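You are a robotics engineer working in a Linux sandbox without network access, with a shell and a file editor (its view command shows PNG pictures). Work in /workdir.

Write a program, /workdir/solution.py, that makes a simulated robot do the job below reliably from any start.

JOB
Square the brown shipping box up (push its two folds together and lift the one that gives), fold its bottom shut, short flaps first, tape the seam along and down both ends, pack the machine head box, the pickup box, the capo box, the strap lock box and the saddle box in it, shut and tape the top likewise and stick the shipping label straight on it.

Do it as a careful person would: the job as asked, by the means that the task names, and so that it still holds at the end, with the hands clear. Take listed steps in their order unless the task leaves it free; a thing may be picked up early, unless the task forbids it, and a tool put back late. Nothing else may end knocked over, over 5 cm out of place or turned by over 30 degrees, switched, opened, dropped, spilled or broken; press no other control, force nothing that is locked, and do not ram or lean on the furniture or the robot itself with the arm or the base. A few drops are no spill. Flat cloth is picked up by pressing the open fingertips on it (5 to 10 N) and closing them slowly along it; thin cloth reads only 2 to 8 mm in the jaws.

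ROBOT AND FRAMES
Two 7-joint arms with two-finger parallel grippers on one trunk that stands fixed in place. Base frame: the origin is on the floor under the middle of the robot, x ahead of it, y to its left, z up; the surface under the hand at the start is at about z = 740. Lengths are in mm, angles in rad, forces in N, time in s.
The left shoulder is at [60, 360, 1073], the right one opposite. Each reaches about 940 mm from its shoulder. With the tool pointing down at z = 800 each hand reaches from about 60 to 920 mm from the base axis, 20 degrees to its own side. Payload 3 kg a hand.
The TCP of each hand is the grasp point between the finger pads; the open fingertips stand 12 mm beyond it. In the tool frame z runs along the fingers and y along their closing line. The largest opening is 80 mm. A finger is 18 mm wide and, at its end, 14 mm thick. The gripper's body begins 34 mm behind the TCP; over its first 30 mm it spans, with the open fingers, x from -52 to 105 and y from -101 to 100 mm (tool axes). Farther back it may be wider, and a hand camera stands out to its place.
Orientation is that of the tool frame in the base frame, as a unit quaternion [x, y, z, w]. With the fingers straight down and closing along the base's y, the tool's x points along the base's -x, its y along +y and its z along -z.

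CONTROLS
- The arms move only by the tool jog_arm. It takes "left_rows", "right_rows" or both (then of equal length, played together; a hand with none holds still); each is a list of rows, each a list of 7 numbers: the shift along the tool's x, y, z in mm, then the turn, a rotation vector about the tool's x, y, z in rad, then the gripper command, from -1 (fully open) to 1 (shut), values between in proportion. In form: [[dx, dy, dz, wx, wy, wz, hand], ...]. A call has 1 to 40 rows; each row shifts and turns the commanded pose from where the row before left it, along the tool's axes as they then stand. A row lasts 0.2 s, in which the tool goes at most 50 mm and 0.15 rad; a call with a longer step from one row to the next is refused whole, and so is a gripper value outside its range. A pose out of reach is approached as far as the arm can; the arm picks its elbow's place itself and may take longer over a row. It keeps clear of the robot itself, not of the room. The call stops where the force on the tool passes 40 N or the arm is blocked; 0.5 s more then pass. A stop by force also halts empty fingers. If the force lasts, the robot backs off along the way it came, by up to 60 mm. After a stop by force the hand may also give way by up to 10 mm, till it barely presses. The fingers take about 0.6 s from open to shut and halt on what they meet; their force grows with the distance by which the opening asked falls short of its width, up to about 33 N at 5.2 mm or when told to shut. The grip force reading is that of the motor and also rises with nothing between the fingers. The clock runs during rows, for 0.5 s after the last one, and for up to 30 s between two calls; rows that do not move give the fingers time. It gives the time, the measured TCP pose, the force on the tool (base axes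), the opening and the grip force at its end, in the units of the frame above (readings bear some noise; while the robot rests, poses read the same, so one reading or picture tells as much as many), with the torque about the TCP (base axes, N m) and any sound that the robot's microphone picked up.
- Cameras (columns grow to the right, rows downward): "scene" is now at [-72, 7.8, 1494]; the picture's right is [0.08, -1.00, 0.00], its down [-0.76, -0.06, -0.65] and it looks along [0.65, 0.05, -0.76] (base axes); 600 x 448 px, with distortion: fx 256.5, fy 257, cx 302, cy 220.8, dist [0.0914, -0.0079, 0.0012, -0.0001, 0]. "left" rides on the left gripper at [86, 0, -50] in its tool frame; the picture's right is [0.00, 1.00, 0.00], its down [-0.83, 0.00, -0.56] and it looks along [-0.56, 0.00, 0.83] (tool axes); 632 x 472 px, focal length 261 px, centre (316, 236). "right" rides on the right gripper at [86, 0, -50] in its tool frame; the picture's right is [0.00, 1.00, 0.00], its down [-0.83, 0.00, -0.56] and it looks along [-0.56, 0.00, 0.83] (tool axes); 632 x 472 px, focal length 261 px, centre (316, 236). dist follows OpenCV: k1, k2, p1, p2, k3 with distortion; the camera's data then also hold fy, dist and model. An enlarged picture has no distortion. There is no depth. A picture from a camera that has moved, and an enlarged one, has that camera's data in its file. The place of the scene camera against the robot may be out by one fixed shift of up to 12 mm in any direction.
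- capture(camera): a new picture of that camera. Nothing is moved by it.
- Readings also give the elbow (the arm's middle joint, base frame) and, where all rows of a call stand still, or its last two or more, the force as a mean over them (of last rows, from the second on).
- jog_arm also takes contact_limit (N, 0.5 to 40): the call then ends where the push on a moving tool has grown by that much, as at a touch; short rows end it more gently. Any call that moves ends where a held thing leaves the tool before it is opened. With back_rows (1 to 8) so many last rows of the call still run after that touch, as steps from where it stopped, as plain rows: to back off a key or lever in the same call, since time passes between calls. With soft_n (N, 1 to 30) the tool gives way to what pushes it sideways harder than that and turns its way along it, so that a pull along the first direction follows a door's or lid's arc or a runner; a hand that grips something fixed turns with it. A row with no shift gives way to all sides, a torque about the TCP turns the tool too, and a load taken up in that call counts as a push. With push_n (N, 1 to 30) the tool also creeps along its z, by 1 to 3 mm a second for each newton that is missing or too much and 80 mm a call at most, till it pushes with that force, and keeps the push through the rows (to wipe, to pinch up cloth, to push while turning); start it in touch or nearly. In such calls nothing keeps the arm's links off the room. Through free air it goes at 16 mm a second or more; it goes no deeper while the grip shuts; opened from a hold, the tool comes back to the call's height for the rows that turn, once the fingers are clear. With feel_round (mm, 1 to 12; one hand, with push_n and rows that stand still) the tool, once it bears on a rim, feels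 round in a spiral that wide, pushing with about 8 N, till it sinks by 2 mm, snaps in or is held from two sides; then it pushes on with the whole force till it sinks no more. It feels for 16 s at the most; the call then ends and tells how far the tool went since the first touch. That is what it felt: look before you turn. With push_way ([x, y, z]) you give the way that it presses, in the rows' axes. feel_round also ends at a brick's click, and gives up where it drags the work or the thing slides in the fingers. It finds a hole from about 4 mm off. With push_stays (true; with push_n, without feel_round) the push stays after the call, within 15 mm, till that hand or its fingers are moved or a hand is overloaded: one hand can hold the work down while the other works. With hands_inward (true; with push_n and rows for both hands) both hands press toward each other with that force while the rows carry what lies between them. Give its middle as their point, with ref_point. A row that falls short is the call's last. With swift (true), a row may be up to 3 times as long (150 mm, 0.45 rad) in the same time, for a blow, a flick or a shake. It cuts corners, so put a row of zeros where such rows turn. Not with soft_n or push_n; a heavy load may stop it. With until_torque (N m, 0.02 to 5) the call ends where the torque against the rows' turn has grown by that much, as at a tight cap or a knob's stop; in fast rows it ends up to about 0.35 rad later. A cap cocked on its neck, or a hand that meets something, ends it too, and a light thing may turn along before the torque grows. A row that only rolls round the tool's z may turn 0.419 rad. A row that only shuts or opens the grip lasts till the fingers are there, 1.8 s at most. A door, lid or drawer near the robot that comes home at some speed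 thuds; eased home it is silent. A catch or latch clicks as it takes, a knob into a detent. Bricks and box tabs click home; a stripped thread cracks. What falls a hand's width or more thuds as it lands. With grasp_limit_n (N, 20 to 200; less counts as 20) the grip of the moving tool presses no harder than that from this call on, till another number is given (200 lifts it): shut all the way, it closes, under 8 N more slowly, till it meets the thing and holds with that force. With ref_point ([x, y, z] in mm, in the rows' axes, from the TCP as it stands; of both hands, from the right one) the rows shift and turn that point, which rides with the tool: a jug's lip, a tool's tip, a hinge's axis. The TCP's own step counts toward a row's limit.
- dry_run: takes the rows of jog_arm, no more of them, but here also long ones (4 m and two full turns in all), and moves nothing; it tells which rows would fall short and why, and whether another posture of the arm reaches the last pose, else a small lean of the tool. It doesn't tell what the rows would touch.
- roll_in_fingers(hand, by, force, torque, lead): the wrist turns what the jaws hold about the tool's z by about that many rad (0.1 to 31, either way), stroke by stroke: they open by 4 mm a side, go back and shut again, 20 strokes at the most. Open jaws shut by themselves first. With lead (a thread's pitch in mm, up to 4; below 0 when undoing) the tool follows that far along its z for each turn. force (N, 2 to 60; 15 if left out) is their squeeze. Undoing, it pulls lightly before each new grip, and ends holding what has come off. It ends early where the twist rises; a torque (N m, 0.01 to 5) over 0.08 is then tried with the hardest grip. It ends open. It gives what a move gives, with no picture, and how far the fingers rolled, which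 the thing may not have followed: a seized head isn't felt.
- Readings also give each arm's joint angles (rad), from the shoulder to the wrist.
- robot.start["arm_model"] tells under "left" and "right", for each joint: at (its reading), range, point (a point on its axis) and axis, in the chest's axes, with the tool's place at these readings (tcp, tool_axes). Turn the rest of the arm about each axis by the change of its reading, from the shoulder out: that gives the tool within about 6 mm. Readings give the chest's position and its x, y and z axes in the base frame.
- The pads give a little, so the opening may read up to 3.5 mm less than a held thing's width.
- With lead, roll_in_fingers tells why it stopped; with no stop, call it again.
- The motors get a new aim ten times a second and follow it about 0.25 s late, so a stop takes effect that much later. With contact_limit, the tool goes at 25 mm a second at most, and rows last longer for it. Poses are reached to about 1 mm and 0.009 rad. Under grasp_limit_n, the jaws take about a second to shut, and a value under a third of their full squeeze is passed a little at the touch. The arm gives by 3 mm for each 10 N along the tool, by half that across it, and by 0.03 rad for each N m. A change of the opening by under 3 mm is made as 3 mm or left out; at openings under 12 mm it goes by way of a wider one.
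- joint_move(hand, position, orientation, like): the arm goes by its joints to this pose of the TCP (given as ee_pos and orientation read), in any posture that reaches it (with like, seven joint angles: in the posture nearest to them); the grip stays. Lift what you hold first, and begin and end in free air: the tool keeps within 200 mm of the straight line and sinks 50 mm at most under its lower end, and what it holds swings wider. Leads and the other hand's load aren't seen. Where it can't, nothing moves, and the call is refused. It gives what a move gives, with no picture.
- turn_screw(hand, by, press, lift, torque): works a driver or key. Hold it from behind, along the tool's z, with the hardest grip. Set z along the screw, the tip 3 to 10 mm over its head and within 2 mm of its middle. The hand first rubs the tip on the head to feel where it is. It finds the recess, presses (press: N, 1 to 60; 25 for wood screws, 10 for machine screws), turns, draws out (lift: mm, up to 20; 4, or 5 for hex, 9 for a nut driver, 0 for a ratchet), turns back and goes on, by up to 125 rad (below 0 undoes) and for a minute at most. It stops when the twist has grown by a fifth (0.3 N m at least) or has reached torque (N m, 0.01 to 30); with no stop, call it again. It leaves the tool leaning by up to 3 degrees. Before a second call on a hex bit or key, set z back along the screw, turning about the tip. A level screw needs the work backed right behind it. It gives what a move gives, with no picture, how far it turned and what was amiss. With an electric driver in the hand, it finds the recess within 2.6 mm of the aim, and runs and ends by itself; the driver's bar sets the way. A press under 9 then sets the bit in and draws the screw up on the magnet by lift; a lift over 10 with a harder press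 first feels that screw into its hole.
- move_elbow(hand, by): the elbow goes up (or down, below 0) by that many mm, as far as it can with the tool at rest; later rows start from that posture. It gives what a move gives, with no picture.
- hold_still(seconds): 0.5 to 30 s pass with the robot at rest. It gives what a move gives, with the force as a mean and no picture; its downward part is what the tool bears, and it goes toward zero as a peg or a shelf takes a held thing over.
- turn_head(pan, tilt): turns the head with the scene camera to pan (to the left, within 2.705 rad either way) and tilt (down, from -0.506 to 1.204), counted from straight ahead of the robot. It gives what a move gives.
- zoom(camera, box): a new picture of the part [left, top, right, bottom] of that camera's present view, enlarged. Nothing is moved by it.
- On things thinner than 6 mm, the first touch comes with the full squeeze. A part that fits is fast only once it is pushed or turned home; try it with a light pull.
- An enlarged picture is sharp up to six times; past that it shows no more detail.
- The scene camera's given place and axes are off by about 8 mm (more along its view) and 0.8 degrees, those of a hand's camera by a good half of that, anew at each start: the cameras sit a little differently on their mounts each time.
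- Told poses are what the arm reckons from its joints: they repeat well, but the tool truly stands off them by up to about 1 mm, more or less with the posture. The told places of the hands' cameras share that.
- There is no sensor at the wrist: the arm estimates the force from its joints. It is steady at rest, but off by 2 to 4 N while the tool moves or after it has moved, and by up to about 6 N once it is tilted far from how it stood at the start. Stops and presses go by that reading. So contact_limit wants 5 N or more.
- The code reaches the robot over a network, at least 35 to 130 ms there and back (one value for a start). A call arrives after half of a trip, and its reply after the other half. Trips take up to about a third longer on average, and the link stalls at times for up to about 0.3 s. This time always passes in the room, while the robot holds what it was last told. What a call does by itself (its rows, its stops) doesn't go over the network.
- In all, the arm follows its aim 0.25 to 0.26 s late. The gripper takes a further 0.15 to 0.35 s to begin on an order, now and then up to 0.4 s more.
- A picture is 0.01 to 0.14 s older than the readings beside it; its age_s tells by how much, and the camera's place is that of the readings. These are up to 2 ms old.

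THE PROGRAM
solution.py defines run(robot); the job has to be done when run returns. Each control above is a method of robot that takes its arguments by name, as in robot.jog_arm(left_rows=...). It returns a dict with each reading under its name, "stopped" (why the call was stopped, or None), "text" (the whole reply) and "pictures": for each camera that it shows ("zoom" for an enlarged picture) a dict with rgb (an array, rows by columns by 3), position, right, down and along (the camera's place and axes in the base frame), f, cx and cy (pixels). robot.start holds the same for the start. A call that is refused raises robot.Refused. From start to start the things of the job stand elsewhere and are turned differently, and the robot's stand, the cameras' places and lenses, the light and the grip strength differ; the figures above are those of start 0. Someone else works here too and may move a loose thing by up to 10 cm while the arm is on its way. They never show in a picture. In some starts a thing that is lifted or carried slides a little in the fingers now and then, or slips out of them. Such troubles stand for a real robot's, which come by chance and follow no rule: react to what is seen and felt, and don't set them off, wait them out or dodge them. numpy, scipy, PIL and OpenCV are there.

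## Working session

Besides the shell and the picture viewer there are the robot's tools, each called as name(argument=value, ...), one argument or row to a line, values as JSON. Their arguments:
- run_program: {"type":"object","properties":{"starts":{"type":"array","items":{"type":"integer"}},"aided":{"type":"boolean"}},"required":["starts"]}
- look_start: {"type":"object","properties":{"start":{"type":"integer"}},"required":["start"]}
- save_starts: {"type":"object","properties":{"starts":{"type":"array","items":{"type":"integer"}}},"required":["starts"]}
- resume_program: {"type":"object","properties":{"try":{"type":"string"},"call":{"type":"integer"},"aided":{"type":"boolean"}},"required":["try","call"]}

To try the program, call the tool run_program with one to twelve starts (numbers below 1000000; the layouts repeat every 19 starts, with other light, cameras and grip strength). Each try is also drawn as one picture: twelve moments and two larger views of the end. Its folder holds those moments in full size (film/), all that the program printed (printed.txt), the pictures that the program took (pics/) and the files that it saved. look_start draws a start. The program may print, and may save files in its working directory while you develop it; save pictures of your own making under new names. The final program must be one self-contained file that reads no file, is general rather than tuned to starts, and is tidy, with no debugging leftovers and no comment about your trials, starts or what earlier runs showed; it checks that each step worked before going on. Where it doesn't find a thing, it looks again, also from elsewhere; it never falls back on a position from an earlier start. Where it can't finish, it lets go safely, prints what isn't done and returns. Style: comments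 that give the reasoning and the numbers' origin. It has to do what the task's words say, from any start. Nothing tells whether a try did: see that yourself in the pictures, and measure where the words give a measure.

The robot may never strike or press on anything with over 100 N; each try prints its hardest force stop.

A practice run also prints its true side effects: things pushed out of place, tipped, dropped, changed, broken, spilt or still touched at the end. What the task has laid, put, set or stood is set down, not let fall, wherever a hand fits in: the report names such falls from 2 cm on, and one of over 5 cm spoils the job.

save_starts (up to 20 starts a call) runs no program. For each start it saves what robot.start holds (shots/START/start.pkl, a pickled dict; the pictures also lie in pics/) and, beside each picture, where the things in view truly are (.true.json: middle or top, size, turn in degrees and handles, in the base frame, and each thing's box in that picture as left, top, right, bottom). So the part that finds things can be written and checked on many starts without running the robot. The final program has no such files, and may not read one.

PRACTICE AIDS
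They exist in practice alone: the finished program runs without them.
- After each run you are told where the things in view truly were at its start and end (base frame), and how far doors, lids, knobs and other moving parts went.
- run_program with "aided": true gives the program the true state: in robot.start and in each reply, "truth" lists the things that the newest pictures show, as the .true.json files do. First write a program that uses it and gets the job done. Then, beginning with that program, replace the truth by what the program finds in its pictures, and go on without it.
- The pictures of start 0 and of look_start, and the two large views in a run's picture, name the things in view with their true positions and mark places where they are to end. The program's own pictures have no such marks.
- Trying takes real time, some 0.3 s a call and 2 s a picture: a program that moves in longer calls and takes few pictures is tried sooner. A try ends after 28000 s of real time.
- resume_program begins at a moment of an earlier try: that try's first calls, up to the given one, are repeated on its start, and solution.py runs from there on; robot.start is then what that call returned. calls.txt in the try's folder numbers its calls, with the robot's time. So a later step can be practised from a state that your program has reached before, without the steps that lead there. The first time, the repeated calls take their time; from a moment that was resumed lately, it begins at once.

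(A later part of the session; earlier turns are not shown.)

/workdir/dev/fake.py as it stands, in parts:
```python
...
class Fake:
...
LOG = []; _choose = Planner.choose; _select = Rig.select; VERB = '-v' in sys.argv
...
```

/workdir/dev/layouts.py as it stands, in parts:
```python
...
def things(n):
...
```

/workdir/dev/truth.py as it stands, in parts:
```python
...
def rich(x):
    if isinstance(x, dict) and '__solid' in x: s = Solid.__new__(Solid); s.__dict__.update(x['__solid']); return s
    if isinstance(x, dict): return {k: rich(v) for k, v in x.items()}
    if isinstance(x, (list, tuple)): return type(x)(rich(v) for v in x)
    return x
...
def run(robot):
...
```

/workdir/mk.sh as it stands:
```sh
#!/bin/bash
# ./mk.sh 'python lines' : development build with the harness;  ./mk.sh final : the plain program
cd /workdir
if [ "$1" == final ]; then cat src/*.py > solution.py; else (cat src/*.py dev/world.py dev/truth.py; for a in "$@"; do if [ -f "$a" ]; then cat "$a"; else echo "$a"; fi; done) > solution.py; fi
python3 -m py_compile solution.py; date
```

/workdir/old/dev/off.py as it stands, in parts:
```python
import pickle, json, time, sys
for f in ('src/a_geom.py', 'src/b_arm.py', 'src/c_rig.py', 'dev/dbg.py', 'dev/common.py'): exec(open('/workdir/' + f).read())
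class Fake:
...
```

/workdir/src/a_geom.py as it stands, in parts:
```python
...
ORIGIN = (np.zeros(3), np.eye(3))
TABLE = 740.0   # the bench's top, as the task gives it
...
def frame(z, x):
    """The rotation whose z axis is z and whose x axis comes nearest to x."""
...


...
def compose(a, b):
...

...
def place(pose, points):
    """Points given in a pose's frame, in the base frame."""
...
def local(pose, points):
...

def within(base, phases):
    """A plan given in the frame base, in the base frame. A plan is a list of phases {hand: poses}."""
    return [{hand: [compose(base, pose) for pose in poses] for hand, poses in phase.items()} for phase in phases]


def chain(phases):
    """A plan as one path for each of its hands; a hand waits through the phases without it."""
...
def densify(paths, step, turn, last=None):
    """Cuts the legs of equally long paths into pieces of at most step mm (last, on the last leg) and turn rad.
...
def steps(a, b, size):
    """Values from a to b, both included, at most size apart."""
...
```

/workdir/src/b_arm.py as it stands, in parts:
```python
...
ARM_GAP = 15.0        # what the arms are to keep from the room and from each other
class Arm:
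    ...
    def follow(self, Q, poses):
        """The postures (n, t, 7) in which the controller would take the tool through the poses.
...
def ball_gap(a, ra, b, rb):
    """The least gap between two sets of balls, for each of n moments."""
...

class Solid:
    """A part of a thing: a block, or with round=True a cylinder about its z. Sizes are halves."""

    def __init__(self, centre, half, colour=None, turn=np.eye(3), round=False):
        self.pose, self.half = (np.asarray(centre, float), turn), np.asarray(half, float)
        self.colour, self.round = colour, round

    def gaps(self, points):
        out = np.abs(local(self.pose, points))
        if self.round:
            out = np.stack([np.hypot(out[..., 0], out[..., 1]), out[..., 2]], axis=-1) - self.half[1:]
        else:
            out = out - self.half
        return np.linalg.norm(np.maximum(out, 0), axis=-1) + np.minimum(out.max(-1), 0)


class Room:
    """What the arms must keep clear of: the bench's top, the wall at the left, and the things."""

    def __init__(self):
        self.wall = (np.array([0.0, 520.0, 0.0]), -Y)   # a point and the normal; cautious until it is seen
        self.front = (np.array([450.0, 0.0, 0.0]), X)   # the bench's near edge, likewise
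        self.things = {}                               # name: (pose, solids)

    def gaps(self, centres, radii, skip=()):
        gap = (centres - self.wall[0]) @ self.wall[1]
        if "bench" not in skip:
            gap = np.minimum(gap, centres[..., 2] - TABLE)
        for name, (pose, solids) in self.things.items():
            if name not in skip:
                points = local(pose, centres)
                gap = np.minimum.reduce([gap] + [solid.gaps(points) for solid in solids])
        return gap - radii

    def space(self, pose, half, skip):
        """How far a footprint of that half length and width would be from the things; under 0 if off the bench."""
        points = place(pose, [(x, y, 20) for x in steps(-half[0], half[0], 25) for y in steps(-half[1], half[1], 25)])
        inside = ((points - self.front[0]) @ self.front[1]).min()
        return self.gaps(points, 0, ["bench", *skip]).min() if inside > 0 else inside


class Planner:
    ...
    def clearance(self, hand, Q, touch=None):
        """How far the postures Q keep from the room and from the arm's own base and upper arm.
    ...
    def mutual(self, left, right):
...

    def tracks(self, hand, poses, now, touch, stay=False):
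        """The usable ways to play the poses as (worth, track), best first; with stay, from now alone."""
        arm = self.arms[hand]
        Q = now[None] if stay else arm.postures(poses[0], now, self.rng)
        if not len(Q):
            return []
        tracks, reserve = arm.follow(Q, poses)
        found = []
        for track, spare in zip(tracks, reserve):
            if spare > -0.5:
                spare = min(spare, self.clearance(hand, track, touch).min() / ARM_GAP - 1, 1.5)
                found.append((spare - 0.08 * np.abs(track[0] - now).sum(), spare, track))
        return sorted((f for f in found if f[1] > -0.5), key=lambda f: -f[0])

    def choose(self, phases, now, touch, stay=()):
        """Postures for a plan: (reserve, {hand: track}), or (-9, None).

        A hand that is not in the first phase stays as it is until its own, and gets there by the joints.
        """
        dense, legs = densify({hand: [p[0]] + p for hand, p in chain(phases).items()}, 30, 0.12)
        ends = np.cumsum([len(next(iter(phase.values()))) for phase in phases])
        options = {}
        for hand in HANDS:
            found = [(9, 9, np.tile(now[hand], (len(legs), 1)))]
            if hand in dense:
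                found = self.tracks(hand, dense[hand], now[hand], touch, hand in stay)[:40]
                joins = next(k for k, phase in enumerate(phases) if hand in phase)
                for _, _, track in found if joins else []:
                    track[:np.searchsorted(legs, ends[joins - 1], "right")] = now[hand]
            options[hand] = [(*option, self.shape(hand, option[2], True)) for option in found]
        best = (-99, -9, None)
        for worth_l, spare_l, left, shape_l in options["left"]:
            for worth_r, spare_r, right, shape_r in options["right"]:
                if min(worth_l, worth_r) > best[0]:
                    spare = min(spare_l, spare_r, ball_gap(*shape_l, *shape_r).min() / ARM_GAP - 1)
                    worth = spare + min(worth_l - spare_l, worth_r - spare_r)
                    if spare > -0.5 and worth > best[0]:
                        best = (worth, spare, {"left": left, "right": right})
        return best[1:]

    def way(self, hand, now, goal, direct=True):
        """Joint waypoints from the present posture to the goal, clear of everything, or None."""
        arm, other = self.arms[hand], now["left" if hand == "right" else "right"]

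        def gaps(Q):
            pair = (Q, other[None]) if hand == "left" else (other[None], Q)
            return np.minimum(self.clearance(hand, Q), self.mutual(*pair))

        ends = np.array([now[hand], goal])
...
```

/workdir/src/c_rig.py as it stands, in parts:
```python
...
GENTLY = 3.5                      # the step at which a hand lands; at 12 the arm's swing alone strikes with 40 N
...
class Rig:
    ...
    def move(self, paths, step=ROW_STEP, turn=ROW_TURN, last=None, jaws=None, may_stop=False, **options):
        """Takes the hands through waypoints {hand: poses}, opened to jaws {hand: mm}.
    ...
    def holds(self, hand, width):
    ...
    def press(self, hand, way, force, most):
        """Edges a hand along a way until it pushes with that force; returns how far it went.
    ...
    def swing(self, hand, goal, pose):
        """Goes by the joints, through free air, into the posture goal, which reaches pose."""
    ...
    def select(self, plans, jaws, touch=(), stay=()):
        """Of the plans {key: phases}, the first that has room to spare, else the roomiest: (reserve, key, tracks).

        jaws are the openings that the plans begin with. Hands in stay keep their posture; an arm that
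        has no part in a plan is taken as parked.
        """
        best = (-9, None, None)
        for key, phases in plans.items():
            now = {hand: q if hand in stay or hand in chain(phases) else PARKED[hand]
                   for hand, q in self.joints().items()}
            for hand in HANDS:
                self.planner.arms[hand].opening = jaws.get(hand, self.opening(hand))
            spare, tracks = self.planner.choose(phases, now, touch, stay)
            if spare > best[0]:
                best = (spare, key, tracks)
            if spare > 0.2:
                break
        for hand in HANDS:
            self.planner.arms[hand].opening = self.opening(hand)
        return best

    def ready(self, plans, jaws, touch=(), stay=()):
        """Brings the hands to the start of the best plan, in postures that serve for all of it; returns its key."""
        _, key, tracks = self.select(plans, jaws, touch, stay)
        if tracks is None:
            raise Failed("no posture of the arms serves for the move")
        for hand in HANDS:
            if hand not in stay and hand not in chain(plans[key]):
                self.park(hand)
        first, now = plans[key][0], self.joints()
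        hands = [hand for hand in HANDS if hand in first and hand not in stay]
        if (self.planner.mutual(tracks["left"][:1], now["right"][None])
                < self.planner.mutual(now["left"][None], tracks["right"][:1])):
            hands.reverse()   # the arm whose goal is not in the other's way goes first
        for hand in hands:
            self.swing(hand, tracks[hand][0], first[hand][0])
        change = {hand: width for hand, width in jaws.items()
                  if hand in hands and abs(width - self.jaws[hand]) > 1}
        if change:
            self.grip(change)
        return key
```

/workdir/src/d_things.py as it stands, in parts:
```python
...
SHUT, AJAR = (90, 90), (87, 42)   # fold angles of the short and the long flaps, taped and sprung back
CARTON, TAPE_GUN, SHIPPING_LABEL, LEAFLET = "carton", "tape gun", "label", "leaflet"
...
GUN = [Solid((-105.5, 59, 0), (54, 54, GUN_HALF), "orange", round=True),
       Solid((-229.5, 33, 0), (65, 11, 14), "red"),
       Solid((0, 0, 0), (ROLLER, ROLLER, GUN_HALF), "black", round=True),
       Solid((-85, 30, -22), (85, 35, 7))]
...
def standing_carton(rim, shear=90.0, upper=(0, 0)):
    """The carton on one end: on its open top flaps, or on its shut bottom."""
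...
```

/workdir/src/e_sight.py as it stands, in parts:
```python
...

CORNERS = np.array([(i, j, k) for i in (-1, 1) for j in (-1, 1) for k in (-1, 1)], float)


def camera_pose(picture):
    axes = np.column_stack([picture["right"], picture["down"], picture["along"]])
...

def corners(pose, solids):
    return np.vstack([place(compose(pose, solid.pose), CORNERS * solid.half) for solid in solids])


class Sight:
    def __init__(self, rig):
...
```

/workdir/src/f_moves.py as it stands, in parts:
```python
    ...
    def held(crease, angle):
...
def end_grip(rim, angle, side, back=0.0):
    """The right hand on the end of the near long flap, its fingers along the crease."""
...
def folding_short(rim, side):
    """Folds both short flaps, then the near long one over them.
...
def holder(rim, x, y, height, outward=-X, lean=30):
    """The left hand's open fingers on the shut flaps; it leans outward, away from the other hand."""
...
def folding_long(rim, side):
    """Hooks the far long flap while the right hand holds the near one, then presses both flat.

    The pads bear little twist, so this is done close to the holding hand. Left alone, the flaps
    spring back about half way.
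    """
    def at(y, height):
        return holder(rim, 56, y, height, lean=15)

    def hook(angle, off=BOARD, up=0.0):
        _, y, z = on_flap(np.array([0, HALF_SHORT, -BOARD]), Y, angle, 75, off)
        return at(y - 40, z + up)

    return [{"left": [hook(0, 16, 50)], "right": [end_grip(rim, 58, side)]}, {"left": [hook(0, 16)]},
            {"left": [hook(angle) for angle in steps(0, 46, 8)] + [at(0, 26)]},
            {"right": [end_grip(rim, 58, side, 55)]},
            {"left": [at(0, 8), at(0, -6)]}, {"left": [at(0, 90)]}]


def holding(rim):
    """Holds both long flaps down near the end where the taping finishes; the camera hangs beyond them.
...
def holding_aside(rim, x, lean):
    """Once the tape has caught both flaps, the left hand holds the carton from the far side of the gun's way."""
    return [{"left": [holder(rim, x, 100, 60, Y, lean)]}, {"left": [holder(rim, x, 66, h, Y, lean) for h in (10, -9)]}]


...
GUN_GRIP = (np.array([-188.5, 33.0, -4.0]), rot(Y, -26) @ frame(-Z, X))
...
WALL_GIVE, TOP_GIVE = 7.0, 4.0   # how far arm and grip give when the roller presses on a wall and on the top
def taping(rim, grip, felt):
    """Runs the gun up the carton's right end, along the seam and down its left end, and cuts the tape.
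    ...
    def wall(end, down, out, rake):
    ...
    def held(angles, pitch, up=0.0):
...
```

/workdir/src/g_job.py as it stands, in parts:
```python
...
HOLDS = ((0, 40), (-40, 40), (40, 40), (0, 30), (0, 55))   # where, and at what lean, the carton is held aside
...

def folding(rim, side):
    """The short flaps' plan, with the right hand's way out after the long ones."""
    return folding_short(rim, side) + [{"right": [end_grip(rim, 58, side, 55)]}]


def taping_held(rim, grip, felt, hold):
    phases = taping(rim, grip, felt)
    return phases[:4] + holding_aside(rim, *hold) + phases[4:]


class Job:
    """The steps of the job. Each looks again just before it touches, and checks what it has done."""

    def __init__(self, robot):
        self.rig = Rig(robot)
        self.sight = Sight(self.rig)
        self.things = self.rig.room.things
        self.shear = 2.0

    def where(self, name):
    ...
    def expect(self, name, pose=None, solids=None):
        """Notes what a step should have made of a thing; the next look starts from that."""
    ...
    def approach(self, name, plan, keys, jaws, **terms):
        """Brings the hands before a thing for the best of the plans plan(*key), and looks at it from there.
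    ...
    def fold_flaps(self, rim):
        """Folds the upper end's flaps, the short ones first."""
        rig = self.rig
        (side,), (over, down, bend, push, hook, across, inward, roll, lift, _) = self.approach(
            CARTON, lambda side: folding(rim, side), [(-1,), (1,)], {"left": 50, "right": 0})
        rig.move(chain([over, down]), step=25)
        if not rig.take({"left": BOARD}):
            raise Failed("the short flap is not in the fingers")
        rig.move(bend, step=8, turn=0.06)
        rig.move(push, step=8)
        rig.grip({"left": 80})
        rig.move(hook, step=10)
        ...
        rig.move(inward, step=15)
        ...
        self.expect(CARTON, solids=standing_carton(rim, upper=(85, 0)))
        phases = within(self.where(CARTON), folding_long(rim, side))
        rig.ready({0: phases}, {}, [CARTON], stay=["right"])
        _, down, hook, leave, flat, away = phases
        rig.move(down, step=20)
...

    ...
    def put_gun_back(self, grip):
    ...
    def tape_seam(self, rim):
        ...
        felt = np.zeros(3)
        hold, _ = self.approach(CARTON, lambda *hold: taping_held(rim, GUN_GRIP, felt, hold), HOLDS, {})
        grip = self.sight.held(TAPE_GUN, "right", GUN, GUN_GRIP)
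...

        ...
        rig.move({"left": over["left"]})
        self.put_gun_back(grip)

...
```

```bash
cd /workdir; python3 - <<'EOF'
s = open('src/a_geom.py').read()
s = s.replace('''def within(base, phases):
    """A plan given in the frame base, in the base frame. A plan is a list of phases {hand: poses}."""
    return [{hand: [compose(base, pose) for pose in poses] for hand, poses in phase.items()} for phase in phases]
''', '''class Afresh(dict):
    """A phase that the left arm goes to by its joints, in whatever posture suits the phases after it."""


def within(base, phases):
    """A plan given in the frame base, in the base frame. A plan is a list of phases {hand: poses}."""
    return [type(phase)({hand: [compose(base, pose) for pose in poses] for hand, poses in phase.items()})
            for phase in phases]
''')
open('src/a_geom.py', 'w').write(s)

s = open('src/b_arm.py').read()
a = s.index("    def gaps(self, centres, radii, skip=()):"); b = s.index("    def space(")
s = s[:a] + '''    def gaps(self, centres, radii, skip=()):
        """How far balls are from all that; beyond 100 it does not matter."""
        gap = (centres - self.wall[0]) @ self.wall[1]
        if "bench" not in skip:
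            gap = np.minimum(gap, centres[..., 2] - TABLE)
        for name, (pose, solids) in self.things.items():
            if name not in skip:
                points, hull = local(pose, centres), corners(ORIGIN, solids)
                near = np.all((points > hull.min(axis=0) - 100) & (points < hull.max(axis=0) + 100), axis=-1)
                if near.any():
                    gap[near] = np.minimum.reduce([gap[near]] + [solid.gaps(points[near]) for solid in solids])
        return gap - radii

''' + s[b:]
s = s.replace('''        self.colour, self.round = colour, round

''', '''        self.colour, self.round = colour, round
        self.corners = place(self.pose, CORNERS * self.half)

''')
s = s.replace('''class Room:''', '''def corners(pose, solids):
    return place(pose, np.vstack([solid.corners for solid in solids]))


class Room:''')
s = s.replace("class Solid:", "CORNERS = np.array([(i, j, k) for i in (-1, 1) for j in (-1, 1) for k in (-1, 1)], float)\n\n\nclass Solid:")
a = s.index("    def tracks(self"); b = s.index("    def way(self")
s = s[:a] + '''    def tracks(self, hand, poses, now, touch, stay=False):
        """The usable ways to play the poses as (worth, reserve, track), best first; with stay, from now alone."""
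        arm = self.arms[hand]
        Q = now[None] if stay else arm.postures(poses[0], now, self.rng)
        tracks, reserve = arm.follow(Q, poses) if len(Q) else (Q, np.zeros(0))
        tracks, reserve = tracks[reserve > -0.5], reserve[reserve > -0.5]
        if not len(tracks):
            return []
        room = self.clearance(hand, tracks.reshape(-1, 7), touch).reshape(len(tracks), -1).min(axis=1)
        reserve = np.minimum(np.minimum(reserve, room / ARM_GAP - 1), 1.5)
        worth = reserve - 0.08 * np.abs(tracks[:, 0] - now).sum(axis=1)
        return [(worth[i], reserve[i], tracks[i]) for i in np.argsort(-worth) if reserve[i] > -0.5][:40]

    def choose(self, phases, now, touch, stay=()):
        """The postures in which to begin a plan: (reserve, {hand: posture}), or (-9, None)."""
        dense, legs = densify({hand: [p[0]] + p for hand, p in chain(phases).items()}, 30, 0.12)
        firsts = np.cumsum([1] + [len(next(iter(phase.values()))) for phase in phases])
        cuts = [firsts[k] for k, phase in enumerate(phases) if k and isinstance(phase, Afresh)]
        spans = [slice(a, b) for a, b in zip([0, *(np.searchsorted(legs, cuts, "right") - 1)],
                                             [*np.searchsorted(legs, cuts), len(legs)])]

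        def options(hand, span):
            found = [(9, 9, np.tile(now[hand], (span.stop - span.start, 1)))]
            if hand in dense:
                found = self.tracks(hand, dense[hand][span], now[hand], touch, hand in stay and span.start == 0)
            return [(*option, self.shape(hand, option[2], True)) for option in found]

        rights = options("right", slice(0, len(legs)))
        lefts = [options("left", span) for span in spans if rights]
        best = (-99, -9, None)
        for worth_r, spare_r, right, (centres, radii) in rights:
            partners = []
            for span, choices in zip(spans, lefts):
                partners.append((-99, -9, None))
                for worth_l, spare_l, left, shape in choices:
                    if min(worth_l, worth_r) > max(best[0], partners[-1][0]):
                        spare = min(spare_l, spare_r, ball_gap(*shape, centres[span], radii).min() / ARM_GAP - 1)
                        worth = spare + min(worth_l - spare_l, worth_r - spare_r)
                        if spare > -0.5 and worth > partners[-1][0]:
                            partners[-1] = (worth, spare, left[0])
            worth, spare = (min(partner[k] for partner in partners) for k in (0, 1))
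            if worth > best[0]:
                best = (worth, spare, {"left": partners[0][2], "right": right[0]})
        return best[1:]

''' + s[b:]
open('src/b_arm.py', 'w').write(s)

s = open('src/e_sight.py').read()
s = s.replace('''CORNERS = np.array([(i, j, k) for i in (-1, 1) for j in (-1, 1) for k in (-1, 1)], float)


''', '')
s = s.replace('''def corners(pose, solids):
    return np.vstack([place(compose(pose, solid.pose), CORNERS * solid.half) for solid in solids])


''', '')
open('src/e_sight.py', 'w').write(s)

s = open('src/c_rig.py').read()
s = s.replace('''            spare, tracks = self.planner.choose(phases, now, touch, stay)
            if spare > best[0]:
                best = (spare, key, tracks)''', '''            start = {**{hand: poses[:1] for hand, poses in phases[0].items()},
                     **{hand: [self.aim[hand]] for hand in stay if hand in chain(phases)}}
            spare, postures = self.planner.choose([start, dict(phases[0]), *phases[1:]], now, touch, stay)
            if spare > best[0]:
                best = (spare, key, postures)''')
s = s.replace("(reserve, key, tracks).", "(reserve, key, postures).")
s = s.replace('''        _, key, tracks = self.select(plans, jaws, touch, stay)
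        if tracks is None:''', '''        _, key, postures = self.select(plans, jaws, touch, stay)
        if postures is None:''')
s = s.replace('''self.planner.mutual(tracks["left"][:1], now["right"][None])
                < self.planner.mutual(now["left"][None], tracks["right"][:1])):''', '''self.planner.mutual(postures["left"][None], now["right"][None])
                < self.planner.mutual(now["left"][None], postures["right"][None])):''')
s = s.replace("self.swing(hand, tracks[hand][0], first[hand][0])", "self.swing(hand, postures[hand], first[hand][0])")
open('src/c_rig.py', 'w').write(s)

s = open('src/f_moves.py').read()
s = s.replace('''    return [{"left": [hook(0, 16, 50)], "right": [end_grip(rim, 58, side)]}, {"left": [hook(0, 16)]},''', '''    return [Afresh(left=[hook(0, 16, 50)]), {"left": [hook(0, 16)]},''')
s = s.replace('''    return [{"left": [holder(rim, x, 100, 60, Y, lean)]}, {"left"''', '''    return [Afresh(left=[holder(rim, x, 100, 60, Y, lean)]), {"left"''')
open('src/f_moves.py', 'w').write(s)

s = open('src/g_job.py').read()
a = s.index("def folding(rim, side):"); b = s.index("class Job:")
s = s[:a] + '''def folding(rim, side):
    return folding_short(rim, side) + folding_long(rim, side)


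def taping_held(rim, grip, felt, hold):
    """The gun's run together with the left hand's two holds."""
    (before, *run), (over, down) = taping(rim, grip, felt), holding(rim)
    return [{**over, **before}, down, *run[:3], over, *holding_aside(rim, *hold), *run[3:]]


''' + s[b:]
s = s.replace('''        (side,), (over, down, bend, push, hook, across, inward, roll, lift, _) = self.approach(''', '''        _, (over, down, bend, push, hook, across, inward, roll, lift, *rest) = self.approach(''')
s = s.replace('''        phases = within(self.where(CARTON), folding_long(rim, side))
        rig.ready({0: phases}, {}, [CARTON], stay=["right"])
        _, down, hook, leave, flat, away = phases''', '''        rig.ready({0: rest}, {}, [CARTON], stay=["right"])
        _, down, hook, leave, flat, away = rest''')
a = s.index("        hold, _ = self.approach(CARTON, lambda *hold"); b = s.index("        self.put_gun_back(grip)")
s = s[:a] + '''        hold, (over, down, *_) = self.approach(
            CARTON, lambda *hold: taping_held(rim, GUN_GRIP, felt, hold), HOLDS, {"left": 80})
        carton, grip = self.where(CARTON), self.sight.held(TAPE_GUN, "right", GUN, GUN_GRIP)

        def go(phase, step):
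            rig.move(within(carton, taping(rim, grip, felt))[phase], step=step, turn=0.08)

        def feel(way, force, expected):
            felt[:] += (rig.press("right", carton[1] @ way, force, expected + 10) - expected) * way

        rig.move(chain([over, down]), step=12, last=GENTLY)
        self.expect(CARTON, solids=standing_carton(rim, upper=SHUT))
        go(1, 10)
        feel(-X, 4.5, 6 + WALL_GIVE)
        go(2, 5)
        feel(-Z, 10, 4 + TOP_GIVE)
        go(3, 6)
        rig.move({"left": over["left"]}, step=25)
        plans = {key: within(carton, taping_held(rim, grip, felt, key))[6:] for key in (hold, *HOLDS)}
        over, down, *_ = plans[rig.ready(plans, {}, [CARTON], stay=["right"])]
        rig.move(down, step=15, last=GENTLY)
        go(4, 10)
        go(5, 5)
        go(6, 5)
        go(7, 4)
        go(8, 8)
        rig.move(over)
''' + s[b:]
open('src/g_job.py', 'w').write(s)

s = open('dev/truth.py').read()
s = s.replace("s = Solid.__new__(Solid); s.__dict__.update(x['__solid']); return s", "d = x['__solid']; return Solid(d['pose'][0], d['half'], d['colour'], d['pose'][1], d['round'])")
open('dev/truth.py', 'w').write(s)
EOF
cat > /tmp/p.py <<'EOF'
import sys; sys.argv = ['x']
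exec(open('/workdir/dev/fake.py').read().split("if __name__")[0])
import cProfile, pstats
def go():
    job = Job(Fake(6))
    for i, (what, method, *a) in enumerate(job.steps()[:8]): LOG.clear(); method(*a); print(i, LOG)
cProfile.run('go()', '/tmp/prof'); pstats.Stats('/tmp/prof').sort_stats('cumtime').print_stats(22)
EOF
python3 /tmp/p.py | cut -c1-150
```

```text
0 []
1 []
2 []
3 ['W(535,65,-42)n5:0.3']
4 []
5 []
6 ['0.3#2']
7 ['W(535,65,-47)n1:0.5']
Mon Dec 28 23:50:35 2026    /tmp/prof

         13709967 function calls (13705982 primitive calls) in 46.838 seconds

   Ordered by: cumulative time
   List reduced from 421 to 22 due to restriction <22>

   ncalls  tottime  percall  cumtime  percall filename:lineno(function)
        1    0.000    0.000   46.838   46.838 {built-in method builtins.exec}
        1    0.000    0.000   46.838   46.838 <string>:1(<module>)
        1    0.000    0.000   46.838   46.838 /tmp/p.py:4(go)
       28    0.000    0.000   39.147    1.398 <string>:41(select)
       28    0.002    0.000   39.146    1.398 /workdir/src/c_rig.py:129(select)
       54    0.007    0.000   39.138    0.725 <string>:40(choose)
       54    0.069    0.001   39.131    0.725 /workdir/src/b_arm.py:234(choose)
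        2    0.000    0.000   37.514   18.757 /workdir/src/g_job.py:134(set_square)
        2    0.000    0.000   34.903   17.452 <string>:52(work_place)
        2    0.004    0.002   34.903   17.451 /workdir/src/g_job.py:87(work_place)
        6    0.000    0.000   34.435    5.739 <string>:51(reserve_at)
        6    0.003    0.001   34.435    5.739 /workdir/src/g_job.py:65(reserve_at)
       17    0.005    0.000   33.981    1.999 /workdir/src/g_job.py:69(best)
      136    0.006    0.000   32.547    0.239 /workdir/src/b_arm.py:242(options)
      133    0.026    0.000   31.560    0.237 /workdir/src/b_arm.py:221(tracks)
    31123    6.806    0.000   27.509    0.001 /workdir/src/b_arm.py:54(step_to)
      400    0.259    0.001   16.466    0.041 /workdir/src/b_arm.py:78(follow)
      131    0.273    0.002   12.360    0.094 /workdir/src/b_arm.py:66(postures)
       11    0.000    0.000    9.403    0.855 /workdir/src/c_rig.py:152(ready)
    36318    5.547    0.000    8.789    0.000 /workdir/src/b_arm.py:39(frames)
      821    0.021    0.000    7.781    0.009 /workdir/src/b_arm.py:174(clearance)
        8    0.001    0.000    6.760    0.845 /workdir/src/g_job.py:51(approach)
```

```bash
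cd /workdir; ./mk.sh 'aid()' 'FROM=(53,3)' 'UNTIL=9' 'def before(job,i): PEEK[0]=i in (6,8,9)'; (nice python3 dev/fake.py all -v > /tmp/fake_all.txt 2>&1 &)
```

```text
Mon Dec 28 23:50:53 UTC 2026
```

resume_program(
  try="runs/053_start6",
  call=38,
  aided=true,
)

```text
start 6: the program ran to its end; ended at 437 s after 222 calls; force stops 0; side effects: none; picture: runs/068_start6/film.png
truly, at the start (base frame, mm): brown shipping box middle [535.0, 171.0, 742.0], turned -90.0 degrees; machine head box middle [726.0, 376.0, 759.0], turned -90.0 degrees; brown shipping box inside top [490.0, 171.0, 829.0], turned -90.0 degrees; pickup box middle [411.0, 440.0, 758.0], turned -83.0 degrees; capo box middle [594.0, 447.0, 754.0], turned -87.0 degrees; strap lock box middle [798.0, 248.0, 755.0], turned -62.0 degrees; saddle box middle [821.0, 36.0, 752.0], turned -68.0 degrees; shipping label middle [680.0, -380.0, 815.0], turned -90.0 degrees; brown shipping box back wall middle [535.0, -1.0, 752.0], turned to 178.0 degrees (shut 90.0, open 0.0); red tape gun middle [548.0, -216.0, 769.0], turned 2.0 degrees; brown shipping box back bottom flap middle [441.0, -1.0, 752.0], turned to 0.0 degrees (shut 90.0, open 0.0); brown shipping box back top flap middle [629.0, -1.0, 752.0], turned to 0.0 degrees (shut 90.0, open 0.0); brown shipping box left bottom flap middle [445.0, 200.0, 749.0], turned to 0.0 degrees (shut 90.0, open 0.0); brown shipping box front bottom flap middle [441.0, 171.0, 742.0], turned to 0.0 degrees (shut 90.0, open 0.0); brown shipping box left wall middle [535.0, 200.0, 749.0], turned to 2.0 degrees (shut 90.0, open 0.0); brown shipping box front top flap middle [629.0, 171.0, 742.0], turned to 0.0 degrees (shut 90.0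, open 0.0)
truly, at the end (base frame, mm): brown shipping box middle [470.0, 7.0, 792.0], turned 132.0 degrees; machine head box middle [462.0, 121.0, 766.0], turned 43.0 degrees; pickup box middle [610.0, 20.0, 765.0], turned -138.0 degrees; capo box middle [594.0, 447.0, 754.0], turned -87.0 degrees; strap lock box middle [798.0, 248.0, 755.0], turned -62.0 degrees; saddle box middle [821.0, 36.0, 752.0], turned -68.0 degrees; shipping label middle [680.0, -380.0, 815.0], turned -90.0 degrees; brown shipping box back top flap middle [599.0, 125.0, 887.0], turned to 1.1 degrees (shut 90.0, open 0.0); brown shipping box front top flap middle [470.0, 7.0, 887.0], turned to -0.3 degrees (shut 90.0, open 0.0); brown shipping box left top flap middle [614.0, -21.0, 883.0], turned to -0.2 degrees (shut 90.0, open 0.0); brown shipping box right top flap middle [456.0, 152.0, 883.0], turned to -0.1 degrees (shut 90.0, open 0.0); brown shipping box back wall middle [600.0, 125.0, 792.0], turned to 90.2 degrees (shut 90.0, open 0.0); brown shipping box left wall middle [614.0, -21.0, 792.0], turned to 89.8 degrees (shut 90.0, open 0.0); brown shipping box right wall middle [457.0, 153.0, 792.0], turned to 89.8 degrees (shut 90.0, open 0.0); brown shipping box back bottom flap middle [568.0, 96.0, 742.0], turned to 90.1 degrees (shut 90.0, open 0.0); brown shipping box left bottom flap middle [584.0, 12.0, 746.0], turned to 89.8 degrees (shut 90.0, open 0.0)
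truly, parts that move: brown shipping box back wall turns from 90 (shut) to 0 (open) degrees: 178 at the start, 89.4 to 178 on the way, 90.2 at the end; brown shipping box back bottom flap turns from 90 (shut) to 0 (open) degrees: 0 at the start, 0 to 90.3 on the way, 90.1 at the end; brown shipping box back top flap turns from 90 (shut) to 0 (open) degrees: 0 at the start, -0.2 to 2.2 on the way, 1.1 at the end; brown shipping box left bottom flap turns from 90 (shut) to 0 (open) degrees: 0 at the start, 0 to 90.3 on the way, 89.8 at the end; brown shipping box front bottom flap turns from 90 (shut) to 0 (open) degrees: 0 at the start, 0 to 90.3 on the way, 90.1 at the end; brown shipping box left wall turns from 90 (shut) to 0 (open) degrees: 2 at the start, 2 to 90.6 on the way, 89.8 at the end; brown shipping box front top flap turns from 90 (shut) to 0 (open) degrees: 0 at the start, -0.5 to 0.9 on the way, -0.3 at the end; brown shipping box right bottom flap turns from 90 (shut) to 0 (open) degrees: -0 at the start, -0 to 90.3 on the way, 89.8 at the end
01 #229 key = self.ready({key: within(befo l F[ 0.5  0.2 -0.1] d[ 0.4 -0.4 -0.1] w77.5
   look #231 pickup box moved [0. 0.] 0.0 
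   402 #232 move(chain([over, near]))          l F[-0.1 -1.1  0.7] d[-0.7  0.  -0.5] w77.5
      peek #233  BOX [470.0, 6.0, 792.0] y132.0 t90 bbf:90.1 fbf:90.1 rbf:89.9 rw:89.8
   404 #234 move(down, contact_limit=8)        l F[ 0.2 -0.2  1. ] d[-0.4  0.   0. ] w77.5
      peek #235  BOX [470.0, 6.0, 792.0] y132.0 t90 bbf:90.1 fbf:90.1 rbf:89.9 rw:89.8
   407 #236 if not take({hand: width}, 20):    l F[ 0.2 -0.7  1.1] d[-0.4 -0.1 -0.1] w47.2
   408 #237 move(lift, step=25)                l F[-0.5 -0.6 -1.6] d[-0.  -0.1  0. ] w47.2
      peek #238  BOX [470.0, 6.0, 792.0] y132.0 t90 bbf:90.1 fbf:90.1 rbf:89.9 rw:89.8
   plan (-1, 6) -0.1
   look #243 carton moved [0. 0.] 0.0 BOX [470.0, 6.0, 792.0] y132.0 t90 bbf:90.1 lw:89.8 rw:89.8
   417 #244 move(chain([over, near]), step=15) l F[ 0.4  0.2 -0.1] d[0.5 0.6 0.2] w47.2
      peek #245  BOX [470.0, 6.0, 792.0] y132.0 t90 bbf:90.1 fbf:90.1 lbf:89.9 lw:89.8 rbf:89.9
   419 #246 move(down, step=4, contact_limit=5 l F[-1.6 -0.1  2.3] d[0.5 0.4 1.2] w47.2
      peek #247  BOX [470.0, 6.0, 792.0] y132.0 t90 bbf:90.1 fbf:90.1 lbf:89.9 lw:89.8 rbf:89.9 rw:89.8
   421 #248 grip({hand: width + 10})           l F[-0.4 -0.5  0.4] d[0.5 0.5 1.2] w58.1
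   423 #249 move(shove[0], step=15)            l F[ 0.4 -0.6 -1.9] d[-0.2  0.9  0.1] w58.1
      peek #250  BOX [470.0, 6.0, 792.0] y132.0 t90 bbf:90.1 fbf:90.1 lbf:89.9 rbf:89.9 rw:89.8
   426 #251 grip({hand: 0})                    l F[ 0.1 -0.1 -2. ] d[0.4 0.4 0.1] w0.0
   NOTE #252 jog_arm ['the left forearm leant on something, up to 8 N']
   428 #252 move(shove[1], step=6)             l F[-0.8  0.5  1.1] d[0.4 1.  0.5] w0.0
      peek #253  BOX [470.0, 6.0, 792.0] y132.0 t90 bbf:90.1 fbf:90.1 lbf:89.9 lw:89.8 rbf:89.9 rw:89.8
   431 #254 grip({hand: 80})                   l F[-0.9  1.1  1.1] d[ 0.3  0.1 -0.3] w79.9
   432 #255 move(shove[2], step=6)             l F[-0.9  0.6 -0.1] d[-0.  -0.5 -0.8] w79.9
      peek #256  BOX [470.0, 7.0, 792.0] y132.0 t90 bbf:90.1 fbf:90.1 lbf:89.8 lw:89.8 rbf:89.8 rw:89.8
   435 #257 grip({hand: 50})                   l F[-0.6  0.5 -0.5] d[-0.  -0.5 -0.8] w48.8
   437 #258 move(away, step=25)                l F[-0.3 -0.1 -0.3] d[-0.6 -0.  -1.2] w48.8
      peek #259  BOX [470.0, 7.0, 792.0] y132.0 t90 bbf:90.1 lw:89.8 rw:89.8
      peek #260 end BOX [470.0, 7.0, 792.0] y132.0 t90 bbf:90.1 lw:89.8 rw:89.8
```

```bash
cd /workdir; grep -v "peek" runs/068_start6/printed.txt | sed -n '/step 5/,/step 9/p' | grep -v "feel(" | cut -c1-175; grep peek runs/068_start6/printed.txt | head -9 | cut -c1-130
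```

```text
== step 5 at call 79, clock 163, real 137: tape its bottom
   plan () 1.5
   174 #85 key = self.ready({key: within(befo r F[ 1.5  0.6 -0.9] d[-0.   0.1 -0.2] w50.5
   look #88 tape gun moved [0. 0.] 0.0 
   175 #89 move(chain([over, near]))          r F[ 0.3 -0.6 -0.6] d[-0.3  0.3  0.2] w50.5
   177 #90 move(down, contact_limit=12)       r F[-1.2 -0.5  3.6] d[-0.4  0.   1.7] w50.5
   179 #91 if not take({"right": HANDLE_WIDTH r F[ 0.9 -0.5  5.3] d[-0.2  0.3  1.5] w22.1
   181 #92 move(lift, step=20)                r F[ 0.8 -1.1 -5.1] d[-0.   0.2  0.4] w22.1
   plan (0, 40) 0.3
   look #97 carton moved [4.3 0.6] 0.0 BOX [478.0, -1.0, 877.0] y-43.0 t90 bbf:41.4 fbf:41.5 lbf:87.3 lw:89.3 rbf:87.3 rw:89.3
   held tape gun centre off [ 1.3 -0.5 -0.6] [array([-233.9,   32.4,   -2.7])]
   193 #101 move(chain([over, down]), step=12, l F[ 1.1 -1.2 20.9] d[1.  0.8 7.9] w78.2 | r F[ 1.  -1.1 -5.2] d[-0.2  0.4  0.6] w22.1
   194 #102 go(1, 10)                          l F[ 1.5 -1.5 20.7] d[1.  0.8 7.9] w78.2 | r F[ 0.5 -1.1 -5.4] d[-0.6 -0.4 -0.2] w22.1
   NOTE #112 jog_arm ['heard: rip, rip']
   213 #113 go(2, 5)                           l F[ 1.5 -1.  20.9] d[1.1 1.  7.9] w78.5 | r F[ 0.8 -1.3 -4.8] d[-0.3 -1.2 -0.3] w22.1
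   NOTE #115 jog_arm ['heard: rip']
   NOTE #117 jog_arm ['heard: rip']
   218 #117 go(3, 6)                           l F[ 2.7 -2.  19.7] d[1.1 0.9 7.9] w78.5 | r F[ 1.3 -1.7  4.9] d[-0.3 -1.6  3.5] w22.1
   219 #118 move({"left": over["left"]}, step= l F[ 1.  -0.8 -1.1] d[-0.1  0.1 -0.2] w79.9 | r F[ 1.4 -1.7  4.7] d[-0.3 -1.3  3.6] w22.1
   plan (0, 40) 0.4
   226 #121 move(down, step=15, last=GENTLY)   l F[-5.5  4.  19.3] d[0.3 0.1 8. ] w79.9
   NOTE #122 jog_arm ['heard: rip, rip, rip, rip, rip']
   232 #122 go(4, 10)                          l F[-4.7  5.1 19.5] d[0.7 0.5 8. ] w79.9 | r F[ 0.8 -1.6  2. ] d[-0.4 -1.2  1.5] w22.1
   NOTE #123 jog_arm ['heard: rip']
   239 #123 go(5, 5)                           l F[-3.   3.3 19.1] d[0.9 0.  8.1] w79.9 | r F[-4.6  3.4 -7. ] d[-3.1  0.3  0.4] w22.4
   NOTE #124 jog_arm ['heard: rip']
   242 #124 go(6, 5)                           l F[-2.1  2.6 18.9] d[ 1.2 -0.3  8.1] w79.9 | r F[-3.5  1.8 -6.6] d[-3.1 -0.1  0.8] w23.4
   NOTE #125 jog_arm ['heard: snap']
   247 #125 go(7, 4)                           l F[-2.2  2.5 18.9] d[ 1.2 -0.3  8.1] w79.9 | r F[-0.7  1.7 -5.1] d[-1.5 -1.4  1.6] w22.4
   249 #126 go(8, 8)                           l F[-2.2  2.3 19.4] d[ 1.2 -0.3  8.1] w79.9 | r F[ 0.1 -0.5 -5.4] d[-0.5 -1.6  0.4] w22.4
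   250 #127 move(over)                         l F[ 0.2  1.9 -0.4] d[-0.4  0.2  0.6] w79.9 | r F[ 1.1  0.2 -5.3] d[-0.2 -1.7  0.4] w22.4
   plan 0 1.5
   270 #135 move(near, step=25)                r F[ 0.3 -0.1 -3. ] d[0.1 1.3 0.1] w22.1
   272 #136 move(down, step=8)                 r F[ 1.4 -1.3  0.4] d[0.1 0.9 1.2] w22.1
   274 #137 grip({"right": 50})                r F[ 1.1 -1.   2.7] d[-0.   1.   1.2] w50.2
   275 #138 move(lift)                         r F[ 1.2 -0.7 -0.7] d[-0.5  0.6  0.4] w50.2
== step 6 at call 138, clock 275, real 290: turn it over
   plan (13.0,) 0.2
   293 #146 key = self.ready({key: within(befo r F[ 1.1 -1.9  0.2] d[ 0.3 -0.2  0. ] w79.9
   look #149 carton moved [-0.1  2.1] 0.0 BOX [480.0, 0.0, 877.0] y-43.0 t90 bbf:90.3 btf:2.2 fbf:90.2 lbf:90 lw:89.9 rbf:90
   295 #150 move(chain([over, near]), step=20) l F[0.  3.8 0.7] d[0.  0.3 0.1] w79.9 | r F[ 0.8 -1.   0.3] d[-0.2  0.2  0. ] w79.9
   297 #152 move(align, step=4)                l F[-0.4  3.1 -0.1] d[ 0.4 -0.5  0. ] w79.9 | r F[ 1.5 -0.8 -0.2] d[-0.   0.4 -0.3] w79.9
   299 #154 move(level, step=10)               l F[-1.3  2.9  0.7] d[-0.2 -0.5 -0.1] w79.9 | r F[ 0.6 -0.5  1. ] d[ 0.5 -0.1 -0.3] w79.9
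   300 #156 move(clamp, step=4)                l F[ 3.1 12.4  0.5] d[ 2.7  5.4 -0.1] w79.9 | r F[ -3.1 -11.4   2.7] d[-1.7 -3.7 -0.4] w79.9
   311 #159 move(turned, step=20, turn=0.1)    l F[ 4.3 12.6  0.4] d[ 3.2  5.2 -0.1] w79.9 | r F[-4.5 -9.5 -0.1] d[-2.  -3.2 -0.5] w79.9
   312 #161 move(down, step=5)                 l F[ 5.8 11.9  2. ] d[3.4 5.4 1.1] w79.9 | r F[ -3.9 -10.1   4.1] d[-1.2 -3.1  0.3] w79.9
   314 #163 move(away, step=10)                l F[-0.1  2.6 -0.2] d[ 0.1 -0.7  0.3] w79.9 | r F[ 0.   0.1 -0.6] d[ 0.5  0.  -0.5] w79.9
   look #167 carton moved [-19.2   0.6] 0.0 BOX [480.0, -2.0, 792.0] y150.0 t90 bbf:90.2 fbf:90.2 lw:89.8
== step 7 at call 167, clock 314, real 338: set it back in its place
   plan (1, 1) 1.5
   334 #176 key = self.ready({key: within(befo l F[ 0.7  0.1 -0.2] d[-0.2 -0.1  0.1] w49.8 | r F[ 1.3 -0.5  0.6] d[ 0.4 -0.2 -0.3] w50.2
   look #179 carton moved [0. 0.] 0.0 BOX [480.0, -2.0, 792.0] y150.0 t90 lbf:89.9 lw:89.8 rw:89.8
   336 #180 move(chain([over, down]), step=25) l F[0.1 0.3 0.6] d[-0.5  0.   0. ] w49.8 | r F[0.  0.4 0.5] d[ 0.4  0.3 -0.2] w50.2
   338 #181 if not take({"left": BOARD, "right l F[0.2 0.7 0.7] d[-0.6  0.   0.1] w3.3 | r F[-0.7  0.5  0.6] d[-0.3  0.2  0.1] w3.3
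   340 #182 move(racked, step=20, turn=0.1)    l F[ 0.2 -0.4 -0.5] d[-0.   0.2  0.2] w3.3 | r F[ 0.1  1.7 -1.3] d[ 0.2  0.1 -0.1] w3.3
   341 #183 move(stood)                        l F[0.2 0.4 0.3] d[-0.2  0.2  0.5] w3.3 | r F[0.3 0.8 0.4] d[0.3 0.2 0.3] w3.3
   342 #184 grip({"left": 40, "right": 40})    l F[-0.3  0.3  0.3] d[-0.   0.2  0.2] w40.3 | r F[0.8 0.4 0.3] d[0.5 0.1 0.3] w40.3
   343 #185 move(away)                         l F[ 0.8  0.  -1.1] d[-0.4  0.4  0.3] w40.3 | r F[ 1.  -0.1  0. ] d[0.4 0.3 0.5] w40.3
   look #188 carton moved [0.1 0. ] -0.2 BOX [470.0, 6.0, 792.0] y132.0 t90 lbf:89.9 lw:89.8 rbf:89.9 rw:89.8
== step 8 at call 188, clock 343, real 371: pack the machine head box
   plan ('left', 1, 0, 0) 1.5
   354 #193 key = self.ready({key: within(befo l F[-0.5 -0.7  0.3] d[ 0.2  0.3 -0.2] w79.9
   look #196 machine head box moved [0. 0.] 0.0 
   355 #197 move(chain([over, near]))          l F[ 0.  -0.7  0.9] d[ 0.3 -0.2  0.7] w79.9
   357 #199 move(down, contact_limit=8)        l F[0.5 0.4 0.6] d[0.3 0.4 0.1] w79.9
   359 #201 if not take({hand: width}, 20):    l F[-0.1  0.2  0.5] d[-0.2 -0.3 -0.2] w49.2
   360 #202 move(lift, step=25)                l F[-0.5 -0.3 -2.4] d[ 0.   0.6 -0.3] w49.2
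   plan (1, 16) 0.4
   look #208 carton moved [0. 0.] 0.0 BOX [470.0, 6.0, 792.0] y132.0 t90 fbf:90.2 lw:89.8 rw:89.8
   371 #209 move(chain([over, near]), step=15) l F[-1.5  0.1 -1.5] d[-0.5 -0.  -0.6] w49.2
   NOTE #211 jog_arm ["stopped in row 5 (left hand): the force on the tool changed by as much as was asked; the commanded pose now lies on the row's line, as far along as the 
   373 #211 move(down, step=4, contact_limit=5 l F[-0.6 -0.1 -1.5] d[0. 0. 0.] w49.2
   375 #213 grip({hand: width + 10})           l F[-0.9  0.3  0.8] d[0.  0.  0.1] w60.1
   376 #214 move(shove[0], step=15)            l F[ 0.4  0.2 -0.4] d[-0.7  0.3 -0.2] w60.1
   380 #216 grip({hand: 0})                    l F[ 0.4 -0.1 -0.3] d[-0.2  0.4 -0.1] w0.0
   382 #217 move(shove[1], step=6)             l F[-0.4 -0.6  0. ] d[ 0.  -0.1  0. ] w0.0
   384 #219 grip({hand: 80})                   l F[-0.5 -0.8  0.3] d[ 0.1 -0.2  0.2] w79.9
   385 #220 move(shove[2], step=6)             l F[-0.4 -0.7 -1. ] d[ 0.5  0.2 -0.4] w79.5
   387 #222 grip({hand: 50})                   l F[-0.2 -0.2 -0.2] d[ 0.2 -0.1 -0.2] w51.8
   389 #223 move(away, step=25)                l F[ 0.1 -0.1 -0.5] d[-0.4  0.2 -0.9] w51.8
== step 9 at call 224, clock 389, real 431: pack the pickup box
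      peek #151  BOX [480.0, 0.0, 877.0] y-43.0 t90 bbf:90.3 btf:2.2 fbf:90.2 lbf:90 rbf:90 rw:89.9
      peek #153  BOX [513.0, -22.0, 877.0] y-30.0 t90 bbf:90.3 fbf:90.2 lbf:90 lw:89.8 rbf:90
      peek #155  BOX [513.0, -22.0, 877.0] y-30.0 t90 bbf:90.3 fbf:90.2 lbf:90 lw:89.8
      peek #157  BOX [514.0, -21.0, 877.0] y-30.0 t90 bbf:90.2 fbf:90.2 lbf:90 lw:89.8
      peek #160  BOX [483.0, -3.0, 803.0] y150.0 t90 bbf:90.2 fbf:90.2 lbf:89.9 lw:89.8
      peek #162  BOX [481.0, -2.0, 792.0] y150.0 t90 bbf:90.2 fbf:90.2 lbf:89.9 lw:89.8
      peek #164  BOX [480.0, -2.0, 792.0] y150.0 t90 bbf:90.2 fbf:90.2 lw:89.8
      peek #198  BOX [470.0, 6.0, 792.0] y132.0 t90 bbf:90.2 lbf:89.9 rbf:89.9 rw:89.8
      peek #200  BOX [470.0, 6.0, 792.0] y132.0 t90 bbf:90.2 lbf:89.9 rbf:89.9 rw:89.8
```

View /workdir/runs/068_start6/film.png

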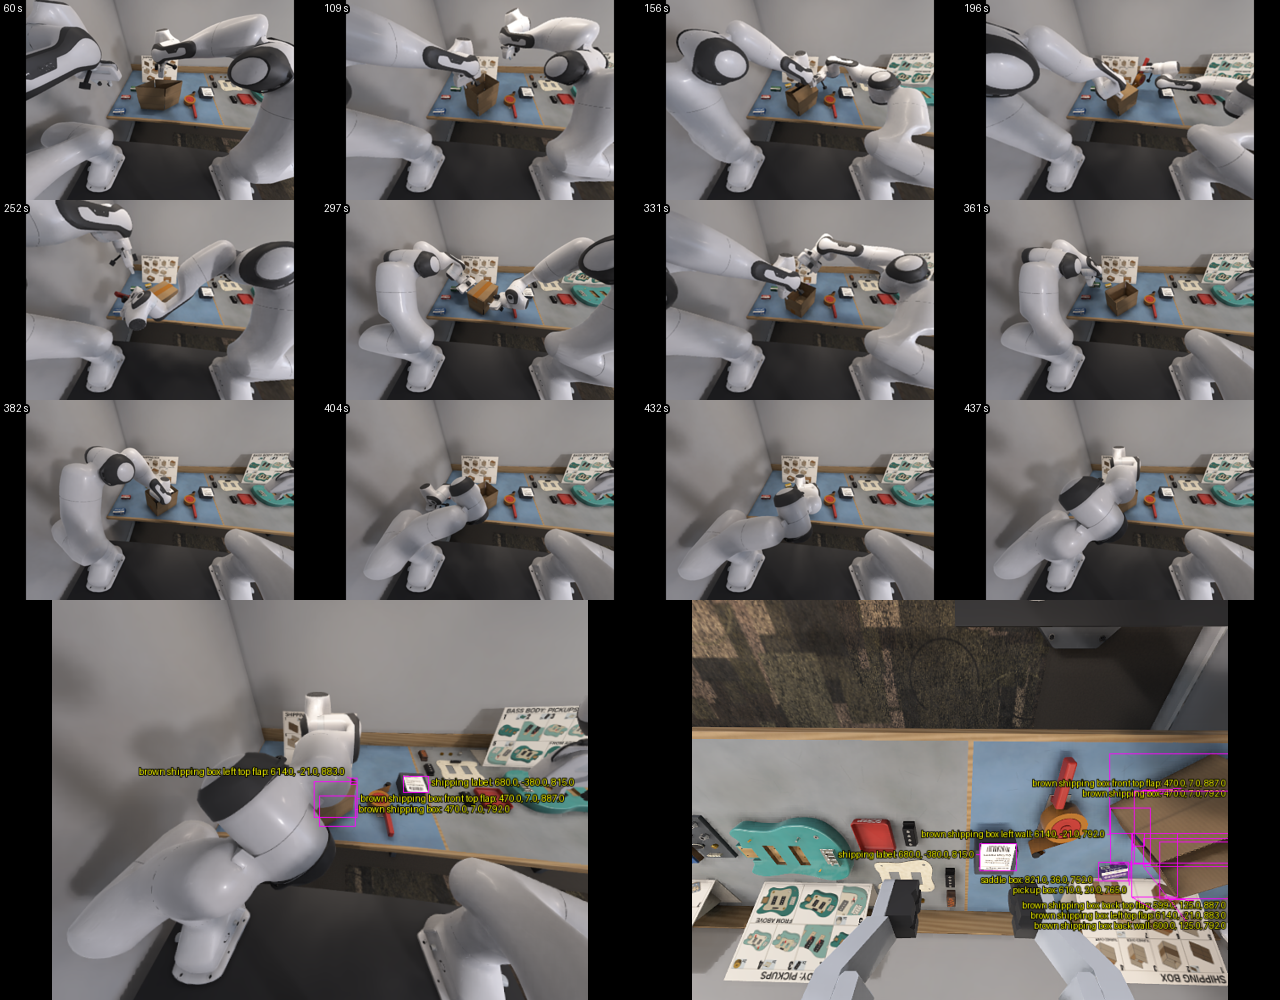

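```bash
cd /workdir; cat /tmp/fake_all.txt | cut -c1-260; ./mk.sh 'aid()' 'FROM=(68,10)'
```

```text
L0 [1 NONE 
   (0,) 
     l res 2.1 (j4 0.41 ph0) clear 34 ph2 [capo box 34 link7] q0 [-0.5  0.1  0.7  2.6  0.1  0.4 -1.4] 
     r res 2.0 (j3 0.36 ph3) clear 7 ph2 [tape gun 7 link7] q0 [-1.8 -0.5  2.2  2.3  0.3  0.7 -1.5] 
     mutual 56 ph3 links 4 4 at [ 367.  282. 1084.] 
   (-25,) 
     l res 1.6 (j4 0.34 ph0) clear 35 ph2 [capo box 35 link7] q0 [-0.5  0.   0.7  2.7  0.2  0.4 -1.4] 
     r res 2.8 (j4 0.68 ph0) clear 7 ph2 [tape gun 7 link7] q0 [ 1.5  0.4 -1.   2.4  0.3  0.6 -1.5] 
     mutual 54 ph3 links 4 4 at [ 348.  278. 1085.] 
   (25,) 
     l res 2.2 (j4 0.51 ph0) clear 35 ph2 [capo box 35 link7] q0 [ 0.8  0.2 -0.6  2.5  0.4  0.5 -1.6] 
     r res 2.2 (j3 0.39 ph3) clear 4 ph2 [tape gun 4 link8] q0 [-1.8 -0.5  2.2  2.2  0.4  0.7 -1.5] 
     mutual -46 ph3 links 4 4 at [ 432.  185. 1089.] 
 FAILED no posture of the arms serves for the move] clock 5 cpu 4
L1 [3 W(475,85,-37)n40:0.2] [5 0.1] [6 0.2#2] [7 W(515,45,-46)n1:0.3] [8 0.3#4] [9 0.4#14 1.5#2] [10 0.9#32 -0.2#0 
   (1, 0) 
     l res 2.8 (j4 0.81 ph1) clear 13 ph2 [carton -2 link4] q0 [ 0.7  0.1 -0.1  2.2  0.   0.8 -1.7] 
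     mutual 315 ph1 links 4 1 at [ 382.   22. 1074.] 
] [14 0.1 0.1] clock 735 cpu 272
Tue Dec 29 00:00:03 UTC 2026
```

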